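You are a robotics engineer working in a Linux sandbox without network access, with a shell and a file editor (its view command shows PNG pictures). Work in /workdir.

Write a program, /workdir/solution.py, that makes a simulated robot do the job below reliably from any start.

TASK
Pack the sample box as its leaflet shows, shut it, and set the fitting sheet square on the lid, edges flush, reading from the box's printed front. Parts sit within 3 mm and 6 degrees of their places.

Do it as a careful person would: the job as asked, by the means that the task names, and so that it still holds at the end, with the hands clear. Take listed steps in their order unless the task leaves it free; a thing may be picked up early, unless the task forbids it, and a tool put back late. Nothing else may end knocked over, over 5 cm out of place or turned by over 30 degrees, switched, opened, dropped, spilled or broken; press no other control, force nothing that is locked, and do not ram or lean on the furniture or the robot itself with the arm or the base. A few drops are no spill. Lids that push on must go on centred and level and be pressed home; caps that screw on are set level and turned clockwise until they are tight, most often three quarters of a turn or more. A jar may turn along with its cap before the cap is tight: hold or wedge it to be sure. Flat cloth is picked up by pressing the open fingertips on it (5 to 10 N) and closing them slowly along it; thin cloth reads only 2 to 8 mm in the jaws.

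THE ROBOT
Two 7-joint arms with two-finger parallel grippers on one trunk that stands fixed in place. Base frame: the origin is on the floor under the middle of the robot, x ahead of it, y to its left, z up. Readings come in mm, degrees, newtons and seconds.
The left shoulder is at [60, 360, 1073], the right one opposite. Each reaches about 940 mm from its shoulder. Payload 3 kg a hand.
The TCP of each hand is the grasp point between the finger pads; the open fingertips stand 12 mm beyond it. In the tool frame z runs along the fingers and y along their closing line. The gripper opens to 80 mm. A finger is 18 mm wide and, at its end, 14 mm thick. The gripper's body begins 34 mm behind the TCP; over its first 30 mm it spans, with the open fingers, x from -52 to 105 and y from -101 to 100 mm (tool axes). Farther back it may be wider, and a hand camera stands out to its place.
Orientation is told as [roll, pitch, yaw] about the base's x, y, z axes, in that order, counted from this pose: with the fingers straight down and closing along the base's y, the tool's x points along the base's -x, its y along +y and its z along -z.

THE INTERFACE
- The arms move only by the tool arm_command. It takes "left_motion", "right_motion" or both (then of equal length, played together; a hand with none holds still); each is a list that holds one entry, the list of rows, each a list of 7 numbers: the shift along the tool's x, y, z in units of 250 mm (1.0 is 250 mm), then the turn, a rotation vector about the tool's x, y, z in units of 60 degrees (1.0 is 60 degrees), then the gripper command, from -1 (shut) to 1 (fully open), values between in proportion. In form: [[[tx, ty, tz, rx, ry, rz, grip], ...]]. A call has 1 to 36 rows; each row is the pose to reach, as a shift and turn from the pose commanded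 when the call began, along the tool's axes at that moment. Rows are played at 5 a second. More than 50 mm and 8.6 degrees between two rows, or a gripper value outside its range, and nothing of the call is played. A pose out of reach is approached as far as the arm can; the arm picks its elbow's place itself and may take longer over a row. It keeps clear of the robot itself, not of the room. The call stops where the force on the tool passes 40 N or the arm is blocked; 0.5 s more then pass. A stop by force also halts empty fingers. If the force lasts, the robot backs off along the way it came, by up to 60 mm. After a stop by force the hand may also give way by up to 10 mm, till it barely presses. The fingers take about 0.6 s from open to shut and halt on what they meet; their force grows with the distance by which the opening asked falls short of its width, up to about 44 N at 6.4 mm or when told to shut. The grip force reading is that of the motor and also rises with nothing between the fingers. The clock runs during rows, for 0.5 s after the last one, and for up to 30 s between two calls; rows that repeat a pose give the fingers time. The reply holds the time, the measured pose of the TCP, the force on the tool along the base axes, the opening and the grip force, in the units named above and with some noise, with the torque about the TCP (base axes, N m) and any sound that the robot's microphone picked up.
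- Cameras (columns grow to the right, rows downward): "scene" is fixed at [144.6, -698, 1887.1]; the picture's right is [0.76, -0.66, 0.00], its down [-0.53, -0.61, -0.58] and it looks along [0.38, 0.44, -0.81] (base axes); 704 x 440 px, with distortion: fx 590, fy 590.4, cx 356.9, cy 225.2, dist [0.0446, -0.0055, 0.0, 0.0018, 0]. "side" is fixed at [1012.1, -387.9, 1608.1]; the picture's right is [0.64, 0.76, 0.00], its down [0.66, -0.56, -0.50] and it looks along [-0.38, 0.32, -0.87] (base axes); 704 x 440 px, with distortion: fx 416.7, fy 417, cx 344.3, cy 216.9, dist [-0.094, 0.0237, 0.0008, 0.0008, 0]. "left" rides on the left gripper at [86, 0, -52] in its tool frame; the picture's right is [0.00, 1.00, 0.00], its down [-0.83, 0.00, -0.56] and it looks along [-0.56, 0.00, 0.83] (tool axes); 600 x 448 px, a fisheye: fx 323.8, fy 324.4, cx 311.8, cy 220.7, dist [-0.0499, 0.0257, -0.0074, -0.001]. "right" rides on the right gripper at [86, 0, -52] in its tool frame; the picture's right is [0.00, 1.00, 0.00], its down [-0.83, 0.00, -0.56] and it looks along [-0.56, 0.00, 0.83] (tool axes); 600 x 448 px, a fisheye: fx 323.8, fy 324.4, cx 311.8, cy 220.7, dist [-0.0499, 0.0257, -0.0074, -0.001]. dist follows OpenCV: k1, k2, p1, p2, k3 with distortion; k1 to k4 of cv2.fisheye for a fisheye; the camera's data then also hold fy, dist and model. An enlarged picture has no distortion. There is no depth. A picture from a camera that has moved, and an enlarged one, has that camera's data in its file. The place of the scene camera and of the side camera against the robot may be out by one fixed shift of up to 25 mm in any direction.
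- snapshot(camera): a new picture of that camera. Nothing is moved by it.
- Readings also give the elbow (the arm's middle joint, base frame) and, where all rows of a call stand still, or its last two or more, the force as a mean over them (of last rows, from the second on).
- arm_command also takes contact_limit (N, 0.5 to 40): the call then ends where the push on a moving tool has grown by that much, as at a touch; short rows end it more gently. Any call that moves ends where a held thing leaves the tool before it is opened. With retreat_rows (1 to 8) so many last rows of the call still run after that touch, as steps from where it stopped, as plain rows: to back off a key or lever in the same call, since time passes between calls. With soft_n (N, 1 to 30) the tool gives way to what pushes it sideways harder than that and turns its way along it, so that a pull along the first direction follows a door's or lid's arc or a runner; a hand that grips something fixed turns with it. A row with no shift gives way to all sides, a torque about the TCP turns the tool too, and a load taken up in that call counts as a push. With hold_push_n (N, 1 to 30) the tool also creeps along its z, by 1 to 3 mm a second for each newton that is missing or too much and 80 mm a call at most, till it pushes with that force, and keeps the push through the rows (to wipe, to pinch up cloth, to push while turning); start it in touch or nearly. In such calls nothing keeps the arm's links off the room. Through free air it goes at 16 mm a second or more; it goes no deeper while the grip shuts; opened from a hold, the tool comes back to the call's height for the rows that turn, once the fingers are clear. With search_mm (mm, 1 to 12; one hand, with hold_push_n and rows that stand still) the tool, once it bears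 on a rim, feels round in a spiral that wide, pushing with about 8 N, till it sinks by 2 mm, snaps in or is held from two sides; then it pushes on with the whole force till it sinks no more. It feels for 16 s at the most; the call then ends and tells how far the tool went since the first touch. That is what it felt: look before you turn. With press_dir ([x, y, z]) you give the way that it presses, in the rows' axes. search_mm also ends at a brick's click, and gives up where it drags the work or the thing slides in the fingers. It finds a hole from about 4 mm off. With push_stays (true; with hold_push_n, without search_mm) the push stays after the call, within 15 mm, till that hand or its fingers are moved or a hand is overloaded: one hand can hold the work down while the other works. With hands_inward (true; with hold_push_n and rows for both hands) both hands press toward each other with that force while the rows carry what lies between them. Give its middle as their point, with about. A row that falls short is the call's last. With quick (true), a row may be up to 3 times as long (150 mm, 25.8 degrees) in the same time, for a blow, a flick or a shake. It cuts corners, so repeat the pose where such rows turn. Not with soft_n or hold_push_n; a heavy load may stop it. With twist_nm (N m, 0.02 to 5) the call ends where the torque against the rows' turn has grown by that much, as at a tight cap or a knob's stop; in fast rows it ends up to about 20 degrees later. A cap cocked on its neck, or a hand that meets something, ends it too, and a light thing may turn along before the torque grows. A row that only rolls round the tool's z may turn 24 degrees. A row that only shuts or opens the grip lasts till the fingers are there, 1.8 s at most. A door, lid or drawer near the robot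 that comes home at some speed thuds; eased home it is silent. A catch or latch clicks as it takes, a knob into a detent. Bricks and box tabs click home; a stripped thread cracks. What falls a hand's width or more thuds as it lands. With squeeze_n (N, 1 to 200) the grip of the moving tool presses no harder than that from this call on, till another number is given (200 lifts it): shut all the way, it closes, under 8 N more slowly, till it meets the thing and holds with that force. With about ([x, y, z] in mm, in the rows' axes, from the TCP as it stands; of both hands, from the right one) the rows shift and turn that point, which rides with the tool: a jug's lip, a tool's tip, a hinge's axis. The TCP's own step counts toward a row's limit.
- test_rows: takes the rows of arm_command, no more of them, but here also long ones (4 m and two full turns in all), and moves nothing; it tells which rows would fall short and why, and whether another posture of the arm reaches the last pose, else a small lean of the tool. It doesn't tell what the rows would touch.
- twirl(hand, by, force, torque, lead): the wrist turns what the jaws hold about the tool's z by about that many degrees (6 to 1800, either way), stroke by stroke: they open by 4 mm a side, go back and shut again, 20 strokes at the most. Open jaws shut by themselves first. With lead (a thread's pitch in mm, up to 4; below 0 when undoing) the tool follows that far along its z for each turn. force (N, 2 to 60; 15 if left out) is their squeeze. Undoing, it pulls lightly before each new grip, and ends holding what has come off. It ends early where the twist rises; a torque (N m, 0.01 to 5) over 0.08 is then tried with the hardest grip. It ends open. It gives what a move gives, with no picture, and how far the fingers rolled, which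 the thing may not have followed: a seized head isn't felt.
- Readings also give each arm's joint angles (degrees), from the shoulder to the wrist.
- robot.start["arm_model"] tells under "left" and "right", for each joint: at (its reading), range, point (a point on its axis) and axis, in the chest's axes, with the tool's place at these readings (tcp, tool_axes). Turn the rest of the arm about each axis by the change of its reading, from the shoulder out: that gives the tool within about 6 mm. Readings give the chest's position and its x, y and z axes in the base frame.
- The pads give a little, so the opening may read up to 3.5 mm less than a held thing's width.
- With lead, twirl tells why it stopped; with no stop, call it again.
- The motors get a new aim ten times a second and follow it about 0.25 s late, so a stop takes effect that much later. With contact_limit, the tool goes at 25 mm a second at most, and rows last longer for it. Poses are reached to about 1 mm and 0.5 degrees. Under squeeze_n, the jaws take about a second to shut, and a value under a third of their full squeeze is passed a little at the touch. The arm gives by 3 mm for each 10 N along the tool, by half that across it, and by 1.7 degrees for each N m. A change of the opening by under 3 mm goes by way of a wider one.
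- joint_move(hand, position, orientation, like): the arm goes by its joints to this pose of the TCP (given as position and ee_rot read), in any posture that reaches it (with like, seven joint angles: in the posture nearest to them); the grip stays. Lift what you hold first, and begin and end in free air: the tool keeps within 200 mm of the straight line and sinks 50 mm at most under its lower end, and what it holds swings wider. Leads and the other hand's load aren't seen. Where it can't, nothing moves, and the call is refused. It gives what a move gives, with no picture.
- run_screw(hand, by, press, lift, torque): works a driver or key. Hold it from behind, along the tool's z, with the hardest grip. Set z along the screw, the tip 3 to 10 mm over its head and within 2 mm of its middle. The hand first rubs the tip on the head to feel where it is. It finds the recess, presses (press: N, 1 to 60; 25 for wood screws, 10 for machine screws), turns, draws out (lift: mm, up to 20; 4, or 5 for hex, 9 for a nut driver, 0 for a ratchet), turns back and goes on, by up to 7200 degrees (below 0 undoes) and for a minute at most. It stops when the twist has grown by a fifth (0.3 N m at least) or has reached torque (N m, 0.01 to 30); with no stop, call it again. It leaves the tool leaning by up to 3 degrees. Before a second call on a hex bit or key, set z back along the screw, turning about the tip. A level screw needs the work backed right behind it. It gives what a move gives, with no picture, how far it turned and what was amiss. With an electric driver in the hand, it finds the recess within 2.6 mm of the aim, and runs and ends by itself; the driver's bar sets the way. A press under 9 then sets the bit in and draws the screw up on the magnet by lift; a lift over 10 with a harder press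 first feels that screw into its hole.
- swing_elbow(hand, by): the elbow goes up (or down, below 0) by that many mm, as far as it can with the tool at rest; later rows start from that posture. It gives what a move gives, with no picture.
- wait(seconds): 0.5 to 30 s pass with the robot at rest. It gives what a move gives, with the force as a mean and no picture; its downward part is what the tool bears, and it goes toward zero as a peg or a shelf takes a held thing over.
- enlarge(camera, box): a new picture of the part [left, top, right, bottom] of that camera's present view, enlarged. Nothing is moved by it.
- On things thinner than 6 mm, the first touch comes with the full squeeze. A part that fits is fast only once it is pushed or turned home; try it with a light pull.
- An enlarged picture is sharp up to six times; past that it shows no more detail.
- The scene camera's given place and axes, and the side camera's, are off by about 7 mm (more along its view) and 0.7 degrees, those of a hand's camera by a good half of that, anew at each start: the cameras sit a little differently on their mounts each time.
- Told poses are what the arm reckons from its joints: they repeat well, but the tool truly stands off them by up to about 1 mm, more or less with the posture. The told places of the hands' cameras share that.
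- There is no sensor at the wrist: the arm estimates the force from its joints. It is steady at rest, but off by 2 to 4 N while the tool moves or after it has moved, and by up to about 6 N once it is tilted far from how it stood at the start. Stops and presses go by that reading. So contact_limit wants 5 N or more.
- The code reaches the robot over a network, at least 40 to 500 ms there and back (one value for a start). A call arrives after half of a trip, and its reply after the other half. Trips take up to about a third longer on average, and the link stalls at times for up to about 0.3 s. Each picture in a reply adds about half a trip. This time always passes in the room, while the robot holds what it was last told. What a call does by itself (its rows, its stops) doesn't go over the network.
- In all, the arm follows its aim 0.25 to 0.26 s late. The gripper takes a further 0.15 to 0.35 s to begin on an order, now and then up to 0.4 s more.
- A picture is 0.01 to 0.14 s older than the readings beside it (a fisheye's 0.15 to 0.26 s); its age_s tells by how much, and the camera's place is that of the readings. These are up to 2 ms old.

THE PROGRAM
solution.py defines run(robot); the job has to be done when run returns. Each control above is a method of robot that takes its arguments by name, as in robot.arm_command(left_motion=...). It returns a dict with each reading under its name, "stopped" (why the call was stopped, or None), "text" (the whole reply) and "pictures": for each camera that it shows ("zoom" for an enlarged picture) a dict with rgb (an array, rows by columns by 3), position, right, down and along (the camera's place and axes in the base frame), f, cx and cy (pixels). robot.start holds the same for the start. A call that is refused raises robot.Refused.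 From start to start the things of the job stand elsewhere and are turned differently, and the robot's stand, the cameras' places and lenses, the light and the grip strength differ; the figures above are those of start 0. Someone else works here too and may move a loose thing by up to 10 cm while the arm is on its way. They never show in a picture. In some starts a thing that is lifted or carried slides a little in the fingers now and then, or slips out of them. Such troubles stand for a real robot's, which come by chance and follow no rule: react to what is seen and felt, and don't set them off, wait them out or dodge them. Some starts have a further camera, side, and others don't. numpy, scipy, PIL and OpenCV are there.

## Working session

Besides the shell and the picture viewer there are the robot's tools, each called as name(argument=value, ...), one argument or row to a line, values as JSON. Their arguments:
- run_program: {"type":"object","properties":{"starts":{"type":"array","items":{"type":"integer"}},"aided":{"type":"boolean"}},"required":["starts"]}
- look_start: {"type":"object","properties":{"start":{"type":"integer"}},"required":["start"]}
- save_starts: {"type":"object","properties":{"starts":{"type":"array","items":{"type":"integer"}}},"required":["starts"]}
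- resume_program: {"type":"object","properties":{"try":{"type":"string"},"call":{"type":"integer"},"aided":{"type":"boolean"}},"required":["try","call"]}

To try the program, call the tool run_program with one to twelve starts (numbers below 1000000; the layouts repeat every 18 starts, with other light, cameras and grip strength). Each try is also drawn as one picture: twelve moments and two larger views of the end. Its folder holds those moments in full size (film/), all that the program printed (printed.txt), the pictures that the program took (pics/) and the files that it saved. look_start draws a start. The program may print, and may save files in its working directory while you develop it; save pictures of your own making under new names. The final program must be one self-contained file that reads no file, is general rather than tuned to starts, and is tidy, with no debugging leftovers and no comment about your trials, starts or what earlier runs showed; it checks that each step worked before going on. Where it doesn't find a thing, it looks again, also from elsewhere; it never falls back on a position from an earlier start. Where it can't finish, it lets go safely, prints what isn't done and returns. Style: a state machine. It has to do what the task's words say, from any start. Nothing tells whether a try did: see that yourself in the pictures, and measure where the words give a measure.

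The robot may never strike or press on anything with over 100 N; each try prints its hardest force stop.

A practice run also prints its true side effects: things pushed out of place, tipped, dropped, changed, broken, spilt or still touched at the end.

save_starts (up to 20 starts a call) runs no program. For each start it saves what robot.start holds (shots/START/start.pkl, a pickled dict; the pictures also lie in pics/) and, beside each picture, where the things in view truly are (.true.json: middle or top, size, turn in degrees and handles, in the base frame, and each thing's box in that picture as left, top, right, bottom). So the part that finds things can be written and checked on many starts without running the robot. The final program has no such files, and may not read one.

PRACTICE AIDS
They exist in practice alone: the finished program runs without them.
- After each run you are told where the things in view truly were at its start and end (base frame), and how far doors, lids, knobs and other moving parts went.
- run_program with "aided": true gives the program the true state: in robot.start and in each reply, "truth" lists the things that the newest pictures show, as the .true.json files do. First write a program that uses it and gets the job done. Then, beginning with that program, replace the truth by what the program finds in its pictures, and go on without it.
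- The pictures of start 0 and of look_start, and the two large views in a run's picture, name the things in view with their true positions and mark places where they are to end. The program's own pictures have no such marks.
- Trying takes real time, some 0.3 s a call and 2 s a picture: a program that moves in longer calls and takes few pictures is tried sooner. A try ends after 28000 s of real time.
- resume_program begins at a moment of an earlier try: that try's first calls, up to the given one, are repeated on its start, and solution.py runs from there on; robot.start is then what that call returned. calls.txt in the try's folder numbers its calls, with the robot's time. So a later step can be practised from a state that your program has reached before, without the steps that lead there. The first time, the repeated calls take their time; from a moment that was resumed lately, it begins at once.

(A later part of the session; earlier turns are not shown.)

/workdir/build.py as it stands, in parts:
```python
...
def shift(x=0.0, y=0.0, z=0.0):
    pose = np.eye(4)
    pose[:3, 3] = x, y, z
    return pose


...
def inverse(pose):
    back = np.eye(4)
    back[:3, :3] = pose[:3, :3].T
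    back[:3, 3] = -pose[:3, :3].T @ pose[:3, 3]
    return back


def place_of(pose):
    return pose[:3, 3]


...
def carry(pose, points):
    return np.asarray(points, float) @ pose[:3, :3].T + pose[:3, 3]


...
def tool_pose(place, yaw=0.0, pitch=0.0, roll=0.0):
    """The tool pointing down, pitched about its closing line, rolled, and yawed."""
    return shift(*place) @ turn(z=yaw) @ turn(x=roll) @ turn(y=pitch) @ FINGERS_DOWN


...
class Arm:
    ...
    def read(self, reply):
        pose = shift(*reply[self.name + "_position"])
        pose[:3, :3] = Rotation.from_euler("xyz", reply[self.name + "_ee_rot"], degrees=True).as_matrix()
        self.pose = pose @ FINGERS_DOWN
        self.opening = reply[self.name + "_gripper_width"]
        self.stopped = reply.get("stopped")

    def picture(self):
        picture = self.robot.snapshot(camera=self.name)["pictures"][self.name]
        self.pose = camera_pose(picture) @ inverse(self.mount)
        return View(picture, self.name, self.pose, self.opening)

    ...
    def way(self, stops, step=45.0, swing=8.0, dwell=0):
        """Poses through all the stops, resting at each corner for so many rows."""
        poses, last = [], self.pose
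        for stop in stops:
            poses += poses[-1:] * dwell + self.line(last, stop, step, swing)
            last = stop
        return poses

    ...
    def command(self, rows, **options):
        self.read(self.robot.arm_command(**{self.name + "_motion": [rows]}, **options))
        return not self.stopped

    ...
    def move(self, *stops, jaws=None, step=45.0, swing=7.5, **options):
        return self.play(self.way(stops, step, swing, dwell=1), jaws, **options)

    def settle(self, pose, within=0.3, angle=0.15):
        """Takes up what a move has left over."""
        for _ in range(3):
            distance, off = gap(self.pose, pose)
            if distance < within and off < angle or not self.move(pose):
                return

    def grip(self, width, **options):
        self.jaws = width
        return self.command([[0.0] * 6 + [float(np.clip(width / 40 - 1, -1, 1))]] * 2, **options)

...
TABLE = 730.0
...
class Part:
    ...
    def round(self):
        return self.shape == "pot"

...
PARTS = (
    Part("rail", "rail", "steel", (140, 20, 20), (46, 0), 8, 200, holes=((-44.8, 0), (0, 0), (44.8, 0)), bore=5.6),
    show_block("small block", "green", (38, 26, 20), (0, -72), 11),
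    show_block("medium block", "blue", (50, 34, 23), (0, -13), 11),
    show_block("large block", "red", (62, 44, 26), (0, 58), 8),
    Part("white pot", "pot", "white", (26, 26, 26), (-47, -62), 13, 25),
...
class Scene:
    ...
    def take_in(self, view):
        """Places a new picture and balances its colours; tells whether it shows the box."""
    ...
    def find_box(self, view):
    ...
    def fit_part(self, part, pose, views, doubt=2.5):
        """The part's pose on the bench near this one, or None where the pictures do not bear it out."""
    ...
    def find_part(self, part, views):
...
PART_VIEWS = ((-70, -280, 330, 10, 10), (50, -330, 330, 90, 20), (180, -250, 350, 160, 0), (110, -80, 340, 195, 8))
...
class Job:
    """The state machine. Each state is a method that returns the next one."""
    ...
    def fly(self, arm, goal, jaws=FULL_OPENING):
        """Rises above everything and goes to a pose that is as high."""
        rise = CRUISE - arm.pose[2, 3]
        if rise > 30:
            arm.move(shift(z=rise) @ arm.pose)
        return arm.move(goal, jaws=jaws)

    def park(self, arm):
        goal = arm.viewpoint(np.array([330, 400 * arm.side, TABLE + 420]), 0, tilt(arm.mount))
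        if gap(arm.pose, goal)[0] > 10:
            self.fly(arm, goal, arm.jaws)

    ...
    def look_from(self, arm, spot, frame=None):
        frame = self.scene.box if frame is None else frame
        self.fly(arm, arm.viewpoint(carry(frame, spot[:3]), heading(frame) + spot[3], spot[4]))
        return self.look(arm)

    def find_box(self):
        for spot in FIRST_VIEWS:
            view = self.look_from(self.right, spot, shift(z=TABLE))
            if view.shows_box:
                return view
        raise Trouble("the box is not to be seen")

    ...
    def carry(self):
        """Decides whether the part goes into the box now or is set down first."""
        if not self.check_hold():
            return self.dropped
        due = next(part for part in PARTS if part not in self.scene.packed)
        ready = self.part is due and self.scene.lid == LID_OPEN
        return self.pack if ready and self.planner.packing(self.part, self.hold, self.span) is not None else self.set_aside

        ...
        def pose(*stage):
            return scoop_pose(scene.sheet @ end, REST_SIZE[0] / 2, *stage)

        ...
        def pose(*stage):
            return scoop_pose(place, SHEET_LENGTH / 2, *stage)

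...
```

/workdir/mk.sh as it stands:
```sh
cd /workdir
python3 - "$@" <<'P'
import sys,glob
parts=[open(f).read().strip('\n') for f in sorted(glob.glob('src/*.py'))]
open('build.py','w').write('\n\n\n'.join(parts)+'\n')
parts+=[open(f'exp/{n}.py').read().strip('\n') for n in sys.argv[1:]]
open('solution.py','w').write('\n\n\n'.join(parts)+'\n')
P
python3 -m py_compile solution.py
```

run_program(
  starts=[2],
  aided=true,
)

```text
start 2: the program ran to its end; ended at 92 s after 83 calls; force stops 0; side effects: none; picture: runs/015_start2/film.png
truly, at the start (base frame, mm): white sample box middle [643.0, -8.0, 759.0], turned -98.0 degrees; sample rail middle [800.0, -215.0, 740.0], turned -48.0 degrees; large show block middle [669.0, -236.0, 743.0], turned -90.0 degrees; medium show block middle [574.0, -249.0, 741.0], turned 75.0 degrees; small show block middle [673.0, -314.0, 740.0], turned -111.0 degrees; yellow grease pot middle [486.0, 23.0, 744.0], turned 130.0 degrees; white cap pot middle [467.0, -138.0, 743.0], turned -177.0 degrees; orange seal pack middle [563.0, -176.0, 742.0], turned -110.0 degrees; fitting sheet middle [708.0, 239.0, 765.0], turned -26.0 degrees; blue camera head middle [572.0, -388.0, 779.0], turned -90.0 degrees; green magnet head middle [634.0, -388.0, 781.0], turned -90.0 degrees; red probe head middle [696.0, -388.0, 775.0], turned -90.0 degrees; dock post middle [645.0, -478.0, 775.0], turned -94.0 degrees; tool block middle [665.0, -388.0, 763.0], turned -90.0 degrees; sample box lid middle [788.0, -28.0, 827.0], turned to 150.0 degrees (shut 0.0, open 150.0); yellow nozzle head middle [758.0, -388.0, 776.0], turned -90.0 degrees
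truly, at the end (base frame, mm): white sample box middle [643.0, -8.0, 759.0], turned -98.0 degrees; sample rail middle [800.0, -215.0, 740.0], turned -48.0 degrees; large show block middle [669.0, -236.0, 743.0], turned -90.0 degrees; medium show block middle [574.0, -249.0, 741.0], turned 75.0 degrees; small show block middle [673.0, -314.0, 740.0], turned -111.0 degrees; yellow grease pot middle [486.0, 23.0, 744.0], turned 130.0 degrees; white cap pot middle [467.0, -150.0, 743.0], turned -174.0 degrees; orange seal pack middle [563.0, -176.0, 742.0], turned -110.0 degrees; fitting sheet middle [708.0, 239.0, 765.0], turned -26.0 degrees; blue camera head middle [572.0, -388.0, 779.0], turned -90.0 degrees; green magnet head middle [634.0, -388.0, 781.0], turned -90.0 degrees; sample box lid middle [788.0, -28.0, 827.0], turned to 150.0 degrees (shut 0.0, open 150.0); tool block middle [665.0, -388.0, 763.0], turned -90.0 degrees; red probe head middle [696.0, -388.0, 775.0], turned -90.0 degrees; yellow nozzle head middle [758.0, -388.0, 776.0], turned -90.0 degrees; dock post middle [645.0, -478.0, 775.0], turned -94.0 degrees
truly, parts that move: sample box lid turns from 0 (shut) to 150 (open) degrees: 150 at the start, 150 to 150 on the way, 150 at the end
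placed lost
pushed lost
  before lost
20->28 lost
  before lost
20->24.5 lost
  before lost
20->23.6 lost
  before lost
20->22 lost
  before lost
0->8 lost
  before lost
0->20 lost
```

```bash
cd /workdir && cat > exp/e6.py <<'E'
np.set_printoptions(precision=2,suppress=True,linewidth=200)
def run(robot):
    j=Job(robot); arm=j.right; part=PARTS[4]; j.park(j.left)
    j.find_box(); sc=j.scene; v=j.look_from(arm,PART_VIEWS[0]); sc.find_part(part,[v]); P=[sc.loose[part]]
    def show(tag):
        low,w=arm.pose,arm.opening
        arm.move(shift(0,4,3)@arm.pose,step=2.); arm.move(shift(z=30)@arm.pose); arm.move(tool_pose(place_of(P[0])+[0,0,70],0),jaws=60.)
        v=arm.picture(); sc.take_in(v); p=sc.fit_part(part,P[0],[v],6.0)
        if p is None: print(tag,'lost'); return
        p=v.tool@inverse(v.true_tool)@p; moved=(p-P[0])[1,3]; P[0]=p
        r=carry(inverse(low),place_of(p)); print(tag,'w',w,'outer',round(abs(r[1])-13-w/2,2),'moved',round(moved,1),r)
    def beside(w,g,z=12+18):
        arm.grip(w)
        t=shift(*P[0][:2,3],TABLE+z)@tool_pose((0,0,0),0)@shift(0,w/2+14+13+g)
        arm.move(shift(z=40)@t); arm.move(t,step=10.); arm.settle(t)
    arm.move(tool_pose(place_of(P[0])+[0,0,90],0)); show('first')
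    beside(20,7); arm.move(arm.pose@shift(0,-9),step=1.); show('pushed')
    for a,b in((20,28),(20,24.5),(20,23.6),(20,22),(0,8),(0,20)):
        beside(a,5); arm.move(arm.pose@shift(0,-4.5),step=1.); arm.grip(b); show(f'{a}->{b}')
E
sh mk.sh e6
```

```text
(no output)
```

run_program(
  starts=[2],
  aided=true,
)

```text
start 2: the program ran to its end; ended at 111 s after 93 calls; force stops 0; side effects: none; picture: runs/016_start2/film.png
truly, at the start (base frame, mm): white sample box middle [643.0, -8.0, 759.0], turned -98.0 degrees; sample rail middle [800.0, -215.0, 740.0], turned -48.0 degrees; large show block middle [669.0, -236.0, 743.0], turned -90.0 degrees; medium show block middle [574.0, -249.0, 741.0], turned 75.0 degrees; small show block middle [673.0, -314.0, 740.0], turned -111.0 degrees; yellow grease pot middle [486.0, 23.0, 744.0], turned 130.0 degrees; white cap pot middle [467.0, -138.0, 743.0], turned -177.0 degrees; orange seal pack middle [563.0, -176.0, 742.0], turned -110.0 degrees; fitting sheet middle [708.0, 239.0, 765.0], turned -26.0 degrees; blue camera head middle [572.0, -388.0, 779.0], turned -90.0 degrees; green magnet head middle [634.0, -388.0, 781.0], turned -90.0 degrees; red probe head middle [696.0, -388.0, 775.0], turned -90.0 degrees; dock post middle [645.0, -478.0, 775.0], turned -94.0 degrees; tool block middle [665.0, -388.0, 763.0], turned -90.0 degrees; sample box lid middle [788.0, -28.0, 827.0], turned to 150.0 degrees (shut 0.0, open 150.0); yellow nozzle head middle [758.0, -388.0, 776.0], turned -90.0 degrees
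truly, at the end (base frame, mm): white sample box middle [643.0, -8.0, 759.0], turned -98.0 degrees; sample rail middle [800.0, -215.0, 740.0], turned -48.0 degrees; large show block middle [669.0, -236.0, 743.0], turned -90.0 degrees; medium show block middle [574.0, -249.0, 741.0], turned 75.0 degrees; small show block middle [673.0, -314.0, 740.0], turned -111.0 degrees; yellow grease pot middle [486.0, 23.0, 744.0], turned 130.0 degrees; white cap pot middle [467.0, -167.0, 743.0], turned -170.0 degrees; orange seal pack middle [563.0, -176.0, 742.0], turned -110.0 degrees; fitting sheet middle [708.0, 239.0, 765.0], turned -26.0 degrees; blue camera head middle [572.0, -388.0, 779.0], turned -90.0 degrees; green magnet head middle [634.0, -388.0, 781.0], turned -90.0 degrees; tool block middle [665.0, -388.0, 763.0], turned -90.0 degrees; red probe head middle [696.0, -388.0, 775.0], turned -90.0 degrees; sample box lid middle [788.0, -28.0, 827.0], turned to 150.0 degrees (shut 0.0, open 150.0); dock post middle [645.0, -478.0, 775.0], turned -94.0 degrees; yellow nozzle head middle [758.0, -388.0, 776.0], turned -90.0 degrees
truly, parts that move: sample box lid turns from 0 (shut) to 150 (open) degrees: 150 at the start, 150 to 150 on the way, 150 at the end
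first w 79.9 outer -52.59 moved 0.2 [ 2.5  -0.36 90.25]
pushed w 20.0 outer 13.19 moved -1.7 [ -0.62 -36.19  16.59]
20->28 w 28.1 outer 16.73 moved -6.4 [ -0.77 -43.78  16.65]
20->24.5 w 24.1 outer 13.51 moved -0.6 [  0.21 -38.56  17.39]
20->23.6 w 24.1 outer 13.05 moved -0.0 [  0.54 -38.1   18.47]
20->22 w 21.8 outer 15.69 moved -2.1 [  0.72 -39.59  16.74]
0->8 w 8.1 outer 18.91 moved -9.0 [ -0.45 -35.96  16.62]
0->20 w 20.0 outer 13.89 moved -9.2 [ -0.07 -36.89  17.41]
```

```bash
cd /workdir && cat > exp/e6.py <<'E'
np.set_printoptions(precision=2,suppress=True,linewidth=200)
def run(robot):
    j=Job(robot); arm=j.right; part=PARTS[6]; j.park(j.left)
    j.find_box(); sc=j.scene; v=j.look_from(arm,(-200,0,330,0,10)); sc.find_part(part,[v]); P=[sc.loose[part]]; S=[1]
    def show(tag):
        low,w=arm.pose,arm.opening
        arm.move(shift(0,8*S[0],3)@arm.pose,step=4.); arm.move(shift(z=40)@arm.pose,tool_pose(place_of(P[0])+[0,0,70],0),jaws=[w]*4+[60.]*(len(arm.way([shift(z=40)@arm.pose,tool_pose(place_of(P[0])+[0,0,70],0)],dwell=1,swing=7.5))-4)) if 0 else None
        arm.move(shift(z=40)@arm.pose); arm.move(tool_pose(place_of(P[0])+[0,0,70],0),jaws=60.)
        v=arm.picture(); sc.take_in(v); p=sc.fit_part(part,P[0],[v],6.0)
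        if p is None: print(tag,'lost'); return
        p=v.tool@inverse(v.true_tool)@p; P[0]=p
        r=carry(inverse(low),place_of(p)); return (round(float(abs(r[1])-16-w/2),1),w)
    def beside(w,g,z=12+5):
        arm.grip(w)
        t=shift(*P[0][:2,3],TABLE+z)@tool_pose((0,0,0),0)@shift(0,S[0]*(w/2+14+16+g))
        arm.move(shift(z=40)@t); arm.move(t,step=10.)
        arm.move(arm.pose@shift(0,-S[0]*(g+1)),step=1.5)
    def rows(ws,dz=0,**k):
        arm.jaws=ws[-1]; arm.command([[0,0,-dz*(i+1)/len(ws)/250,0,0,0,w/40-1] for i,w in enumerate(ws)],**k)
    arm.move(tool_pose(place_of(P[0])+[0,0,90],0)); show('first')
    T=[('none',20,[20],0),('0>8 x2',0,[8,8],0),('0>8 x1',0,[8],0),('20>28 x1',20,[28],0),('20>28 moving',20,[28],1),('ramp',20,list(range(21,29)),1),('20>24',20,[24],0),('20>25.5',20,[25.5],0),('20>33',20,[33],0)]
    for tag,a,ws,dz in T:
        o=[]
        for k in range(4):
            S[0]=-S[0]; beside(a,6); rows(ws,dz); o.append(show(tag))
        print(tag,o)
E
sh mk.sh e6
```

```text
(no output)
```

run_program(
  starts=[2],
  aided=true,
)

```text
start 2: the program ran to its end; ended at 417 s after 334 calls; force stops 5, the hardest at 48 N; side effects: none; picture: runs/017_start2/film.png
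truly, at the start (base frame, mm): white sample box middle [643.0, -8.0, 759.0], turned -98.0 degrees; sample rail middle [800.0, -215.0, 740.0], turned -48.0 degrees; large show block middle [669.0, -236.0, 743.0], turned -90.0 degrees; medium show block middle [574.0, -249.0, 741.0], turned 75.0 degrees; small show block middle [673.0, -314.0, 740.0], turned -111.0 degrees; yellow grease pot middle [486.0, 23.0, 744.0], turned 130.0 degrees; white cap pot middle [467.0, -138.0, 743.0], turned -177.0 degrees; orange seal pack middle [563.0, -176.0, 742.0], turned -110.0 degrees; fitting sheet middle [708.0, 239.0, 765.0], turned -26.0 degrees; blue camera head middle [572.0, -388.0, 779.0], turned -90.0 degrees; green magnet head middle [634.0, -388.0, 781.0], turned -90.0 degrees; red probe head middle [696.0, -388.0, 775.0], turned -90.0 degrees; dock post middle [645.0, -478.0, 775.0], turned -94.0 degrees; tool block middle [665.0, -388.0, 763.0], turned -90.0 degrees; sample box lid middle [788.0, -28.0, 827.0], turned to 150.0 degrees (shut 0.0, open 150.0); yellow nozzle head middle [758.0, -388.0, 776.0], turned -90.0 degrees
truly, at the end (base frame, mm): white sample box middle [643.0, -8.0, 759.0], turned -98.0 degrees; sample rail middle [800.0, -215.0, 740.0], turned -48.0 degrees; large show block middle [669.0, -236.0, 743.0], turned -90.0 degrees; medium show block middle [574.0, -249.0, 741.0], turned 75.0 degrees; small show block middle [673.0, -314.0, 740.0], turned -111.0 degrees; yellow grease pot middle [489.0, 82.0, 744.0], turned 125.0 degrees; white cap pot middle [467.0, -138.0, 743.0], turned -177.0 degrees; orange seal pack middle [563.0, -176.0, 742.0], turned -110.0 degrees; fitting sheet middle [708.0, 239.0, 765.0], turned -26.0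 degrees; sheet rest middle [708.0, 239.0, 747.0], turned -110.0 degrees; sample box lid middle [788.0, -28.0, 827.0], turned to 150.0 degrees (shut 0.0, open 150.0)
truly, parts that move: sample box lid turns from 0 (shut) to 150 (open) degrees: 150 at the start, 150 to 150 on the way, 150 at the end
none [(19.8, 20.0), (17.1, 20.0), (19.9, 20.0), (17.1, 20.0)]
0>8 x2 lost
0>8 x2 [(20.8, 8.1), (21.3, 8.1), None, (13.9, 8.1)]
0>8 x1 [(21.3, 8.1), (18.6, 8.1), (20.6, 8.1), (18.1, 8.1)]
20>28 x1 lost
20>28 x1 [(20.9, 28.1), (18.1, 28.1), None, (5.6, 28.1)]
20>28 moving lost
20>28 moving [(21.6, 28.1), (19.6, 28.1), None, (14.8, 28.1)]
ramp [(19.5, 27.4), (17.4, 27.4), (18.7, 28.1), (16.8, 28.1)]
20>24 [(20.7, 24.1), (17.4, 24.1), (20.1, 24.1), (18.8, 24.1)]
20>25.5 [(20.0, 25.2), (18.2, 25.2), (20.5, 25.2), (18.6, 25.2)]
20>33 lost
20>33 lost
20>33 [None, (3.6, 32.9), None, (4.1, 32.9)]
```

```bash
cd /workdir && cat > exp/e6.py <<'E'
def run(robot):
    def show(r):
        t={x['name']:x for x in robot.snapshot(camera='right')['truth']}
        print(round(r['time_s'],2),r['right_gripper_width'],r['right_gripper_force'],r['right_position'],r['right_contact_force'],*[t[k]['centre'] for k in('white sample box','sample rail','medium show block')])
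    def go(w,z=0,n=1,**k):
        return robot.arm_command(right_motion=[[[0,0,z/250*(i+1)/n,0,0,0,w/40-1] for i in range(n)]],**k)
    show(go(0,-3,3)); show(go(37.3)); show(go(37.3)); show(go(37.3,8,8)); show(go(0)); show(go(37.3)); show(go(41))
E
sh mk.sh e6
```

```text
(no output)
```

resume_program(
  try="012_start2",
  call=175,
  aided=true,
)

```text
start 2: the program ran to its end; ended at 253 s after 14 calls; force stops 0; side effects: none; picture: runs/018_start2/film.png
truly, at the start (base frame, mm): white sample box middle [643.0, -8.0, 759.0], turned -98.0 degrees; sample rail middle [800.0, -215.0, 740.0], turned -48.0 degrees; large show block middle [669.0, -236.0, 743.0], turned -90.0 degrees; medium show block middle [574.0, -249.0, 741.0], turned 75.0 degrees; small show block middle [673.0, -314.0, 740.0], turned -111.0 degrees; yellow grease pot middle [486.0, 23.0, 744.0], turned 130.0 degrees; white cap pot middle [467.0, -138.0, 743.0], turned -177.0 degrees; orange seal pack middle [563.0, -176.0, 742.0], turned -110.0 degrees; fitting sheet middle [708.0, 239.0, 765.0], turned -26.0 degrees; blue camera head middle [572.0, -388.0, 779.0], turned -90.0 degrees; green magnet head middle [634.0, -388.0, 781.0], turned -90.0 degrees; red probe head middle [696.0, -388.0, 775.0], turned -90.0 degrees; dock post middle [645.0, -478.0, 775.0], turned -94.0 degrees; tool block middle [665.0, -388.0, 763.0], turned -90.0 degrees; sample box lid middle [788.0, -28.0, 827.0], turned to 150.0 degrees (shut 0.0, open 150.0); yellow nozzle head middle [758.0, -388.0, 776.0], turned -90.0 degrees
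truly, at the end (base frame, mm): white sample box middle [648.0, -9.0, 759.0], turned -97.0 degrees; sample rail middle [697.0, -15.0, 764.0], turned -97.0 degrees; large show block middle [756.0, -221.0, 743.0], turned -90.0 degrees; medium show block middle [647.0, -23.0, 765.0], turned 82.0 degrees; small show block middle [640.0, -81.0, 764.0], turned -98.0 degrees; yellow grease pot middle [486.0, 23.0, 744.0], turned 130.0 degrees; white cap pot middle [467.0, -138.0, 743.0], turned -177.0 degrees; orange seal pack middle [563.0, -176.0, 742.0], turned -110.0 degrees; fitting sheet middle [708.0, 239.0, 765.0], turned -26.0 degrees; sample box lid middle [793.0, -28.0, 827.0], turned to 150.0 degrees (shut 0.0, open 150.0); green magnet head middle [634.0, -388.0, 781.0], turned -90.0 degrees; tool block middle [665.0, -388.0, 763.0], turned -90.0 degrees; sample box leaflet middle [1013.0, 66.0, 863.0], turned -92.0 degrees; red probe head middle [696.0, -388.0, 775.0], turned -90.0 degrees; blue camera head middle [572.0, -388.0, 779.0], turned -90.0 degrees; yellow nozzle head middle [758.0, -388.0, 776.0], turned -90.0 degrees
truly, parts that move: sample box lid turns from 0 (shut) to 150 (open) degrees: 150 at the start, 150 to 150 on the way, 150 at the end
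243.8 33.7 40.6 [646.4, -22.1, 787.9] [2.5, -0.2, 0.2] [648.0, -9.0, 759.0] [693.0, -15.0, 764.0] [647.0, -23.0, 775.0]
245.2 37.7 0.0 [646.5, -22.1, 787.9] [1.6, -0.7, 0.5] [648.0, -9.0, 759.0] [693.0, -15.0, 764.0] [647.0, -23.0, 765.0]
246.1 37.7 0.2 [646.4, -22.1, 787.8] [1.4, -0.8, 0.5] [648.0, -9.0, 759.0] [693.0, -15.0, 764.0] [647.0, -23.0, 765.0]
248.4 37.7 0.0 [646.8, -21.8, 780.6] [1.6, -0.3, 0.3] [648.0, -9.0, 759.0] [693.0, -15.0, 764.0] [647.0, -23.0, 765.0]
249.6 33.7 40.7 [646.6, -21.8, 780.7] [0.8, 1.0, 0.3] [648.0, -9.0, 759.0] [693.0, -15.0, 764.0] [647.0, -23.0, 765.0]
251.0 37.7 0.1 [646.7, -21.8, 780.7] [1.4, 1.0, 1.6] [648.0, -9.0, 759.0] [697.0, -15.0, 764.0] [647.0, -23.0, 765.0]
252.4 40.7 0.1 [646.6, -21.7, 780.7] [1.4, 0.9, 1.5] [648.0, -9.0, 759.0] [697.0, -15.0, 764.0] [647.0, -23.0, 765.0]
```

```bash
cd /workdir && cat > exp/e6.py <<'E'
np.set_printoptions(precision=2,suppress=True,linewidth=200)
def run(robot):
    j=Job(robot); arm=j.right; j.park(j.left)
    def gx():
        t={x['name']:x for x in robot.snapshot(camera='right')['truth']}
        return t['medium show block']['centre'][0] if 'medium show block' in t else None
    def rows(ws,dz=0,**k):
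        arm.jaws=ws[-1]; t=arm.command([[0,0,-dz*(i+1)/len(ws)/250,0,0,0,w/40-1] for i,w in enumerate(ws)],**k)
    p=tool_pose((467,-138,TABLE+22),-60)
    j.fly(arm,shift(z=150)@p); arm.move(shift(z=40)@p,jaws=50.); arm.move(p,step=10.); arm.grip(0.,squeeze_n=200); print(arm.opening)
    q=tool_pose((574-17-16-13-8,-245,TABLE+22.5),-105)
    arm.move(shift(z=60)@p,shift(z=60)@q); arm.move(q,step=10.)
    T=[('plain',lambda:rows([29.6])),('wide',lambda:rows([33])),('weak',lambda:(rows([0],squeeze_n=2),rows([29.6]))),('ramp',lambda:rows([18,20,22,24,25,26,27,28,29,29.6],1)),
       ('moving',lambda:rows([29.6],1)),('weak ramp',lambda:(rows([0],squeeze_n=1),rows([25,26,27,28,29.6],1))),('plain',lambda:rows([29.6]))]
    for tag,f in T:
        g=gx()
        for _ in range(14):
            arm.move(shift(*1.5*arm.pose[:3,1]*np.sign(arm.pose[0,1]))@arm.pose)
            h=gx()
            if h!=g: break
        x=arm.pose[0,3]; w=arm.opening; f(); print(tag,'x',round(x,1),'gauge',h,'->',gx(),'w',w,'->',arm.opening)
        arm.grip(0.,squeeze_n=200)
    arm.grip(35.); arm.move(shift(z=60)@arm.pose)
E
sh mk.sh e6
```

```text
(no output)
```

run_program(
  starts=[2],
  aided=true,
)

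```text
start 2: the program ran to its end; ended at 85 s after 117 calls; force stops 0; side effects: none; picture: runs/019_start2/film.png
truly, at the start (base frame, mm): white sample box middle [643.0, -8.0, 759.0], turned -98.0 degrees; sample rail middle [800.0, -215.0, 740.0], turned -48.0 degrees; large show block middle [669.0, -236.0, 743.0], turned -90.0 degrees; medium show block middle [574.0, -249.0, 741.0], turned 75.0 degrees; small show block middle [673.0, -314.0, 740.0], turned -111.0 degrees; yellow grease pot middle [486.0, 23.0, 744.0], turned 130.0 degrees; white cap pot middle [467.0, -138.0, 743.0], turned -177.0 degrees; orange seal pack middle [563.0, -176.0, 742.0], turned -110.0 degrees; fitting sheet middle [708.0, 239.0, 765.0], turned -26.0 degrees; blue camera head middle [572.0, -388.0, 779.0], turned -90.0 degrees; green magnet head middle [634.0, -388.0, 781.0], turned -90.0 degrees; red probe head middle [696.0, -388.0, 775.0], turned -90.0 degrees; dock post middle [645.0, -478.0, 775.0], turned -94.0 degrees; tool block middle [665.0, -388.0, 763.0], turned -90.0 degrees; sample box lid middle [788.0, -28.0, 827.0], turned to 150.0 degrees (shut 0.0, open 150.0); yellow nozzle head middle [758.0, -388.0, 776.0], turned -90.0 degrees
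truly, at the end (base frame, mm): white sample box middle [643.0, -8.0, 759.0], turned -98.0 degrees; sample rail middle [800.0, -215.0, 740.0], turned -48.0 degrees; large show block middle [670.0, -236.0, 743.0], turned -91.0 degrees; medium show block middle [630.0, -261.0, 741.0], turned 88.0 degrees; small show block middle [673.0, -314.0, 740.0], turned -111.0 degrees; yellow grease pot middle [486.0, 23.0, 744.0], turned 130.0 degrees; white cap pot middle [577.0, -260.0, 743.0], turned 137.0 degrees; orange seal pack middle [563.0, -176.0, 742.0], turned -110.0 degrees; fitting sheet middle [708.0, 239.0, 765.0], turned -26.0 degrees; blue camera head middle [572.0, -388.0, 779.0], turned -90.0 degrees; green magnet head middle [634.0, -388.0, 781.0], turned -90.0 degrees; tool block middle [665.0, -388.0, 763.0], turned -90.0 degrees; red probe head middle [696.0, -388.0, 775.0], turned -90.0 degrees; yellow nozzle head middle [758.0, -388.0, 776.0], turned -90.0 degrees; dock post middle [645.0, -478.0, 775.0], turned -94.0 degrees; dock post middle [745.0, -478.0, 775.0], turned -85.0 degrees
truly, parts that move: sample box lid turns from 0 (shut) to 150 (open) degrees: 150 at the start, 150 to 150 on the way, 150 at the end
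24.8
plain x 530.1 gauge 575.0 -> 578.0 w 24.8 -> 29.6
wide x 534.3 gauge 579.0 -> 584.0 w 24.4 -> 32.6
weak x 539.9 gauge 585.0 -> 593.0 w 24.4 -> 29.6
ramp x 549.3 gauge 594.0 -> 602.0 w 24.4 -> 29.2
moving x 557.7 gauge 603.0 -> 611.0 w 24.4 -> 29.6
weak ramp x 566.4 gauge 612.0 -> 620.0 w 24.4 -> 29.6
plain x 576.9 gauge 622.0 -> 630.0 w 24.8 -> 29.6
```

```bash
cd /workdir && cat > exp/e6.py <<'E'
np.set_printoptions(precision=2,suppress=True,linewidth=200)
def run(robot):
    j=Job(robot); arm=j.right; j.park(j.left); TM=[0,0]
    def tr(n):
        for c in('right','side','scene'):
            t={x['name']:x for x in robot.snapshot(camera=c)['truth']}
            if n in t: return t[n]['centre']
    def gy(): return tr('medium show block')[1]
    def rows(ws,dz=0,**k):
        arm.jaws=ws[-1]; r=robot.arm_command(right_motion=[[[0,0,-dz*(i+1)/len(ws)/250,0,0,0,w/40-1] for i,w in enumerate(ws)]],**k); arm.read(r); TM[:]=TM[1],r['time_s']; return r
    p=tool_pose((574,-249,TABLE+24),75+180)if 0 else tool_pose((574,-249,TABLE+24),75-180)
    j.fly(arm,shift(z=150)@p); arm.move(shift(z=40)@p,jaws=50.); arm.move(p,step=10.); arm.grip(0.)
    q=tool_pose((492,-55,TABLE+24.5),0); arm.move(shift(z=100)@p,shift(z=100)@q,shift(z=20)@q); arm.move(q,step=8.); arm.grip(55.); arm.move(shift(z=60)@q)
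    p=tool_pose((486,23,TABLE+24),0); arm.move(shift(z=60)@p); arm.move(p,step=10.); arm.grip(0.); S=-1; first=True
    T=[('3.6 hang',0,2,3.6,{}),('3.6',0,0,3.6,{}),('3.6',0,0,3.6,{}),('5',0,0,5,{}),('6.5',0,0,6.5,{}),('8',0,0,8,{}),('10',0,0,10,{}),('ask27',27,0,3.6,{}),('ask27',27,0,5,{}),('ask24',24,0,3.6,{}),('ask30',30,0,3.6,{}),
       ('s25',0,0,3.6,dict(squeeze_n=25)),('s25 hang',0,2,3.6,{}),('s25 6',0,0,6,{}),('s8',0,0,3.6,dict(squeeze_n=8)),('s200 hang',0,2,3.6,dict(squeeze_n=200)),('s200',0,0,3.6,{})]
    for tag,ask,hang,play,k in T:
        if not first: rows([ask,ask],**k)
        first=False; z=arm.pose[2,3]; g=gy(); S=1 if g>-55 else -1
        goal=tool_pose((492,g+S*(17+16+16+4),z+hang),0)
        if (arm.pose[1,3]-g)*S<0: arm.move(shift(z=35)@arm.pose,shift(z=35)@goal)
        arm.move(goal,step=10.); arm.move(shift(y=-S*6)@goal,step=1.5); h=gy()
        w=arm.opening; rows([arm.jaws]); r=rows([32+play]); dt=TM[1]-TM[0]
        print(f'{tag:10s} w {w} -> {arm.opening} touched {abs(h-g)} peak {w+2*abs(gy()-h):.0f} dt {dt:.1f}',r.get('stopped') or '',r['text'][:0])
    print(r['text'][:600])
    arm.grip(45.); arm.move(shift(z=60)@arm.pose)
E
sh mk.sh e6
```

```text
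(no output)
```

run_program(
  starts=[2],
  aided=true,
)

```text
start 2: the program ran to its end; ended at 173 s after 165 calls; force stops 0; side effects: none; picture: runs/020_start2/film.png
truly, at the start (base frame, mm): white sample box middle [643.0, -8.0, 759.0], turned -98.0 degrees; sample rail middle [800.0, -215.0, 740.0], turned -48.0 degrees; large show block middle [669.0, -236.0, 743.0], turned -90.0 degrees; medium show block middle [574.0, -249.0, 741.0], turned 75.0 degrees; small show block middle [673.0, -314.0, 740.0], turned -111.0 degrees; yellow grease pot middle [486.0, 23.0, 744.0], turned 130.0 degrees; white cap pot middle [467.0, -138.0, 743.0], turned -177.0 degrees; orange seal pack middle [563.0, -176.0, 742.0], turned -110.0 degrees; fitting sheet middle [708.0, 239.0, 765.0], turned -26.0 degrees; blue camera head middle [572.0, -388.0, 779.0], turned -90.0 degrees; green magnet head middle [634.0, -388.0, 781.0], turned -90.0 degrees; red probe head middle [696.0, -388.0, 775.0], turned -90.0 degrees; dock post middle [645.0, -478.0, 775.0], turned -94.0 degrees; tool block middle [665.0, -388.0, 763.0], turned -90.0 degrees; sample box lid middle [788.0, -28.0, 827.0], turned to 150.0 degrees (shut 0.0, open 150.0); yellow nozzle head middle [758.0, -388.0, 776.0], turned -90.0 degrees
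truly, at the end (base frame, mm): white sample box middle [643.0, -8.0, 759.0], turned -98.0 degrees; sample rail middle [800.0, -215.0, 740.0], turned -48.0 degrees; large show block middle [669.0, -236.0, 743.0], turned -90.0 degrees; medium show block middle [493.0, -60.0, 741.0], turned -180.0 degrees; small show block middle [673.0, -314.0, 740.0], turned -111.0 degrees; yellow grease pot middle [493.0, -5.0, 744.0], turned 126.0 degrees; white cap pot middle [467.0, -138.0, 743.0], turned -177.0 degrees; orange seal pack middle [563.0, -176.0, 742.0], turned -110.0 degrees; fitting sheet middle [708.0, 239.0, 765.0], turned -26.0 degrees; sample box lid middle [788.0, -28.0, 827.0], turned to 150.0 degrees (shut 0.0, open 150.0); sheet rest middle [708.0, 239.0, 747.0], turned -110.0 degrees; blue camera head middle [572.0, -388.0, 779.0], turned -90.0 degrees; green magnet head middle [634.0, -388.0, 781.0], turned -90.0 degrees; tool block middle [665.0, -388.0, 763.0], turned -90.0 degrees; red probe head middle [696.0, -388.0, 775.0], turned -90.0 degrees
truly, parts that move: sample box lid turns from 0 (shut) to 150 (open) degrees: 150 at the start, 150 to 150 on the way, 150 at the end
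3.6 hang   w 30.7 -> 35.5 touched 0.0 peak 35 dt 1.2  
3.6        w 30.7 -> 35.5 touched 0.0 peak 45 dt 1.2  
3.6        w 30.7 -> 35.5 touched 0.0 peak 37 dt 1.0  
5          w 30.7 -> 36.6 touched 0.0 peak 41 dt 1.2  
6.5        w 30.7 -> 38.5 touched 0.0 peak 47 dt 1.2  
8          w 30.7 -> 39.6 touched 0.0 peak 47 dt 1.2  
10         w 30.7 -> 41.4 touched 0.0 peak 43 dt 1.5  
ask27      w 31.1 -> 35.9 touched 0.0 peak 47 dt 1.4  
ask27      w 31.1 -> 37.0 touched 0.0 peak 47 dt 1.2  
ask24      w 30.7 -> 35.5 touched 0.0 peak 45 dt 1.2  
ask30      w 31.4 -> 35.5 touched 0.0 peak 47 dt 1.2  
s25        w 30.7 -> 35.9 touched 0.0 peak 47 dt 1.5  
s25 hang   w 31.1 -> 35.9 touched 0.0 peak 47 dt 1.7  
s25 6      w 30.7 -> 37.7 touched 0.0 peak 47 dt 1.4  
s8         w 31.1 -> 37.4 touched 0.0 peak 47 dt 1.8  
s200 hang  w 30.3 -> 35.5 touched 0.0 peak 44 dt 1.1  
s200       w 30.3 -> 35.5 touched 0.0 peak 44 dt 1.2  
time_s: 171.0
left_position: [416.1, 399.5, 1097.5]
left_ee_rot: [0.0, 0.0, 0.0]
left_contact_force: [-0.3, 1.0, 0.3]
left_mean force: [-0.09, 0.93, 0.09]
left_moment: [-0.14, 0.01, 0.04]
left_gripper_width: 79.9
left_gripper_force: 0.2
left_joint angles: [0.5, -35.5, -6.0, 148.2, -3.8, 67.2, -2.9]
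left_elbow: [-57.0, 370.1, 1377.9]
right_position: [492.8, -4.9, 761.2]
right_ee_rot: [-0.3, -0.1, 0.4]
right_contact_force: [0.6, -0.9, -0.4]
right_mean force: [0.49, -0.99, -0.28]
right_moment: [0.24, 0.32, 0.09]
right_gripper_width: 35.5
right_gripper_force: 0.0
right_joint angles: [34.3, 34.1, 4
```

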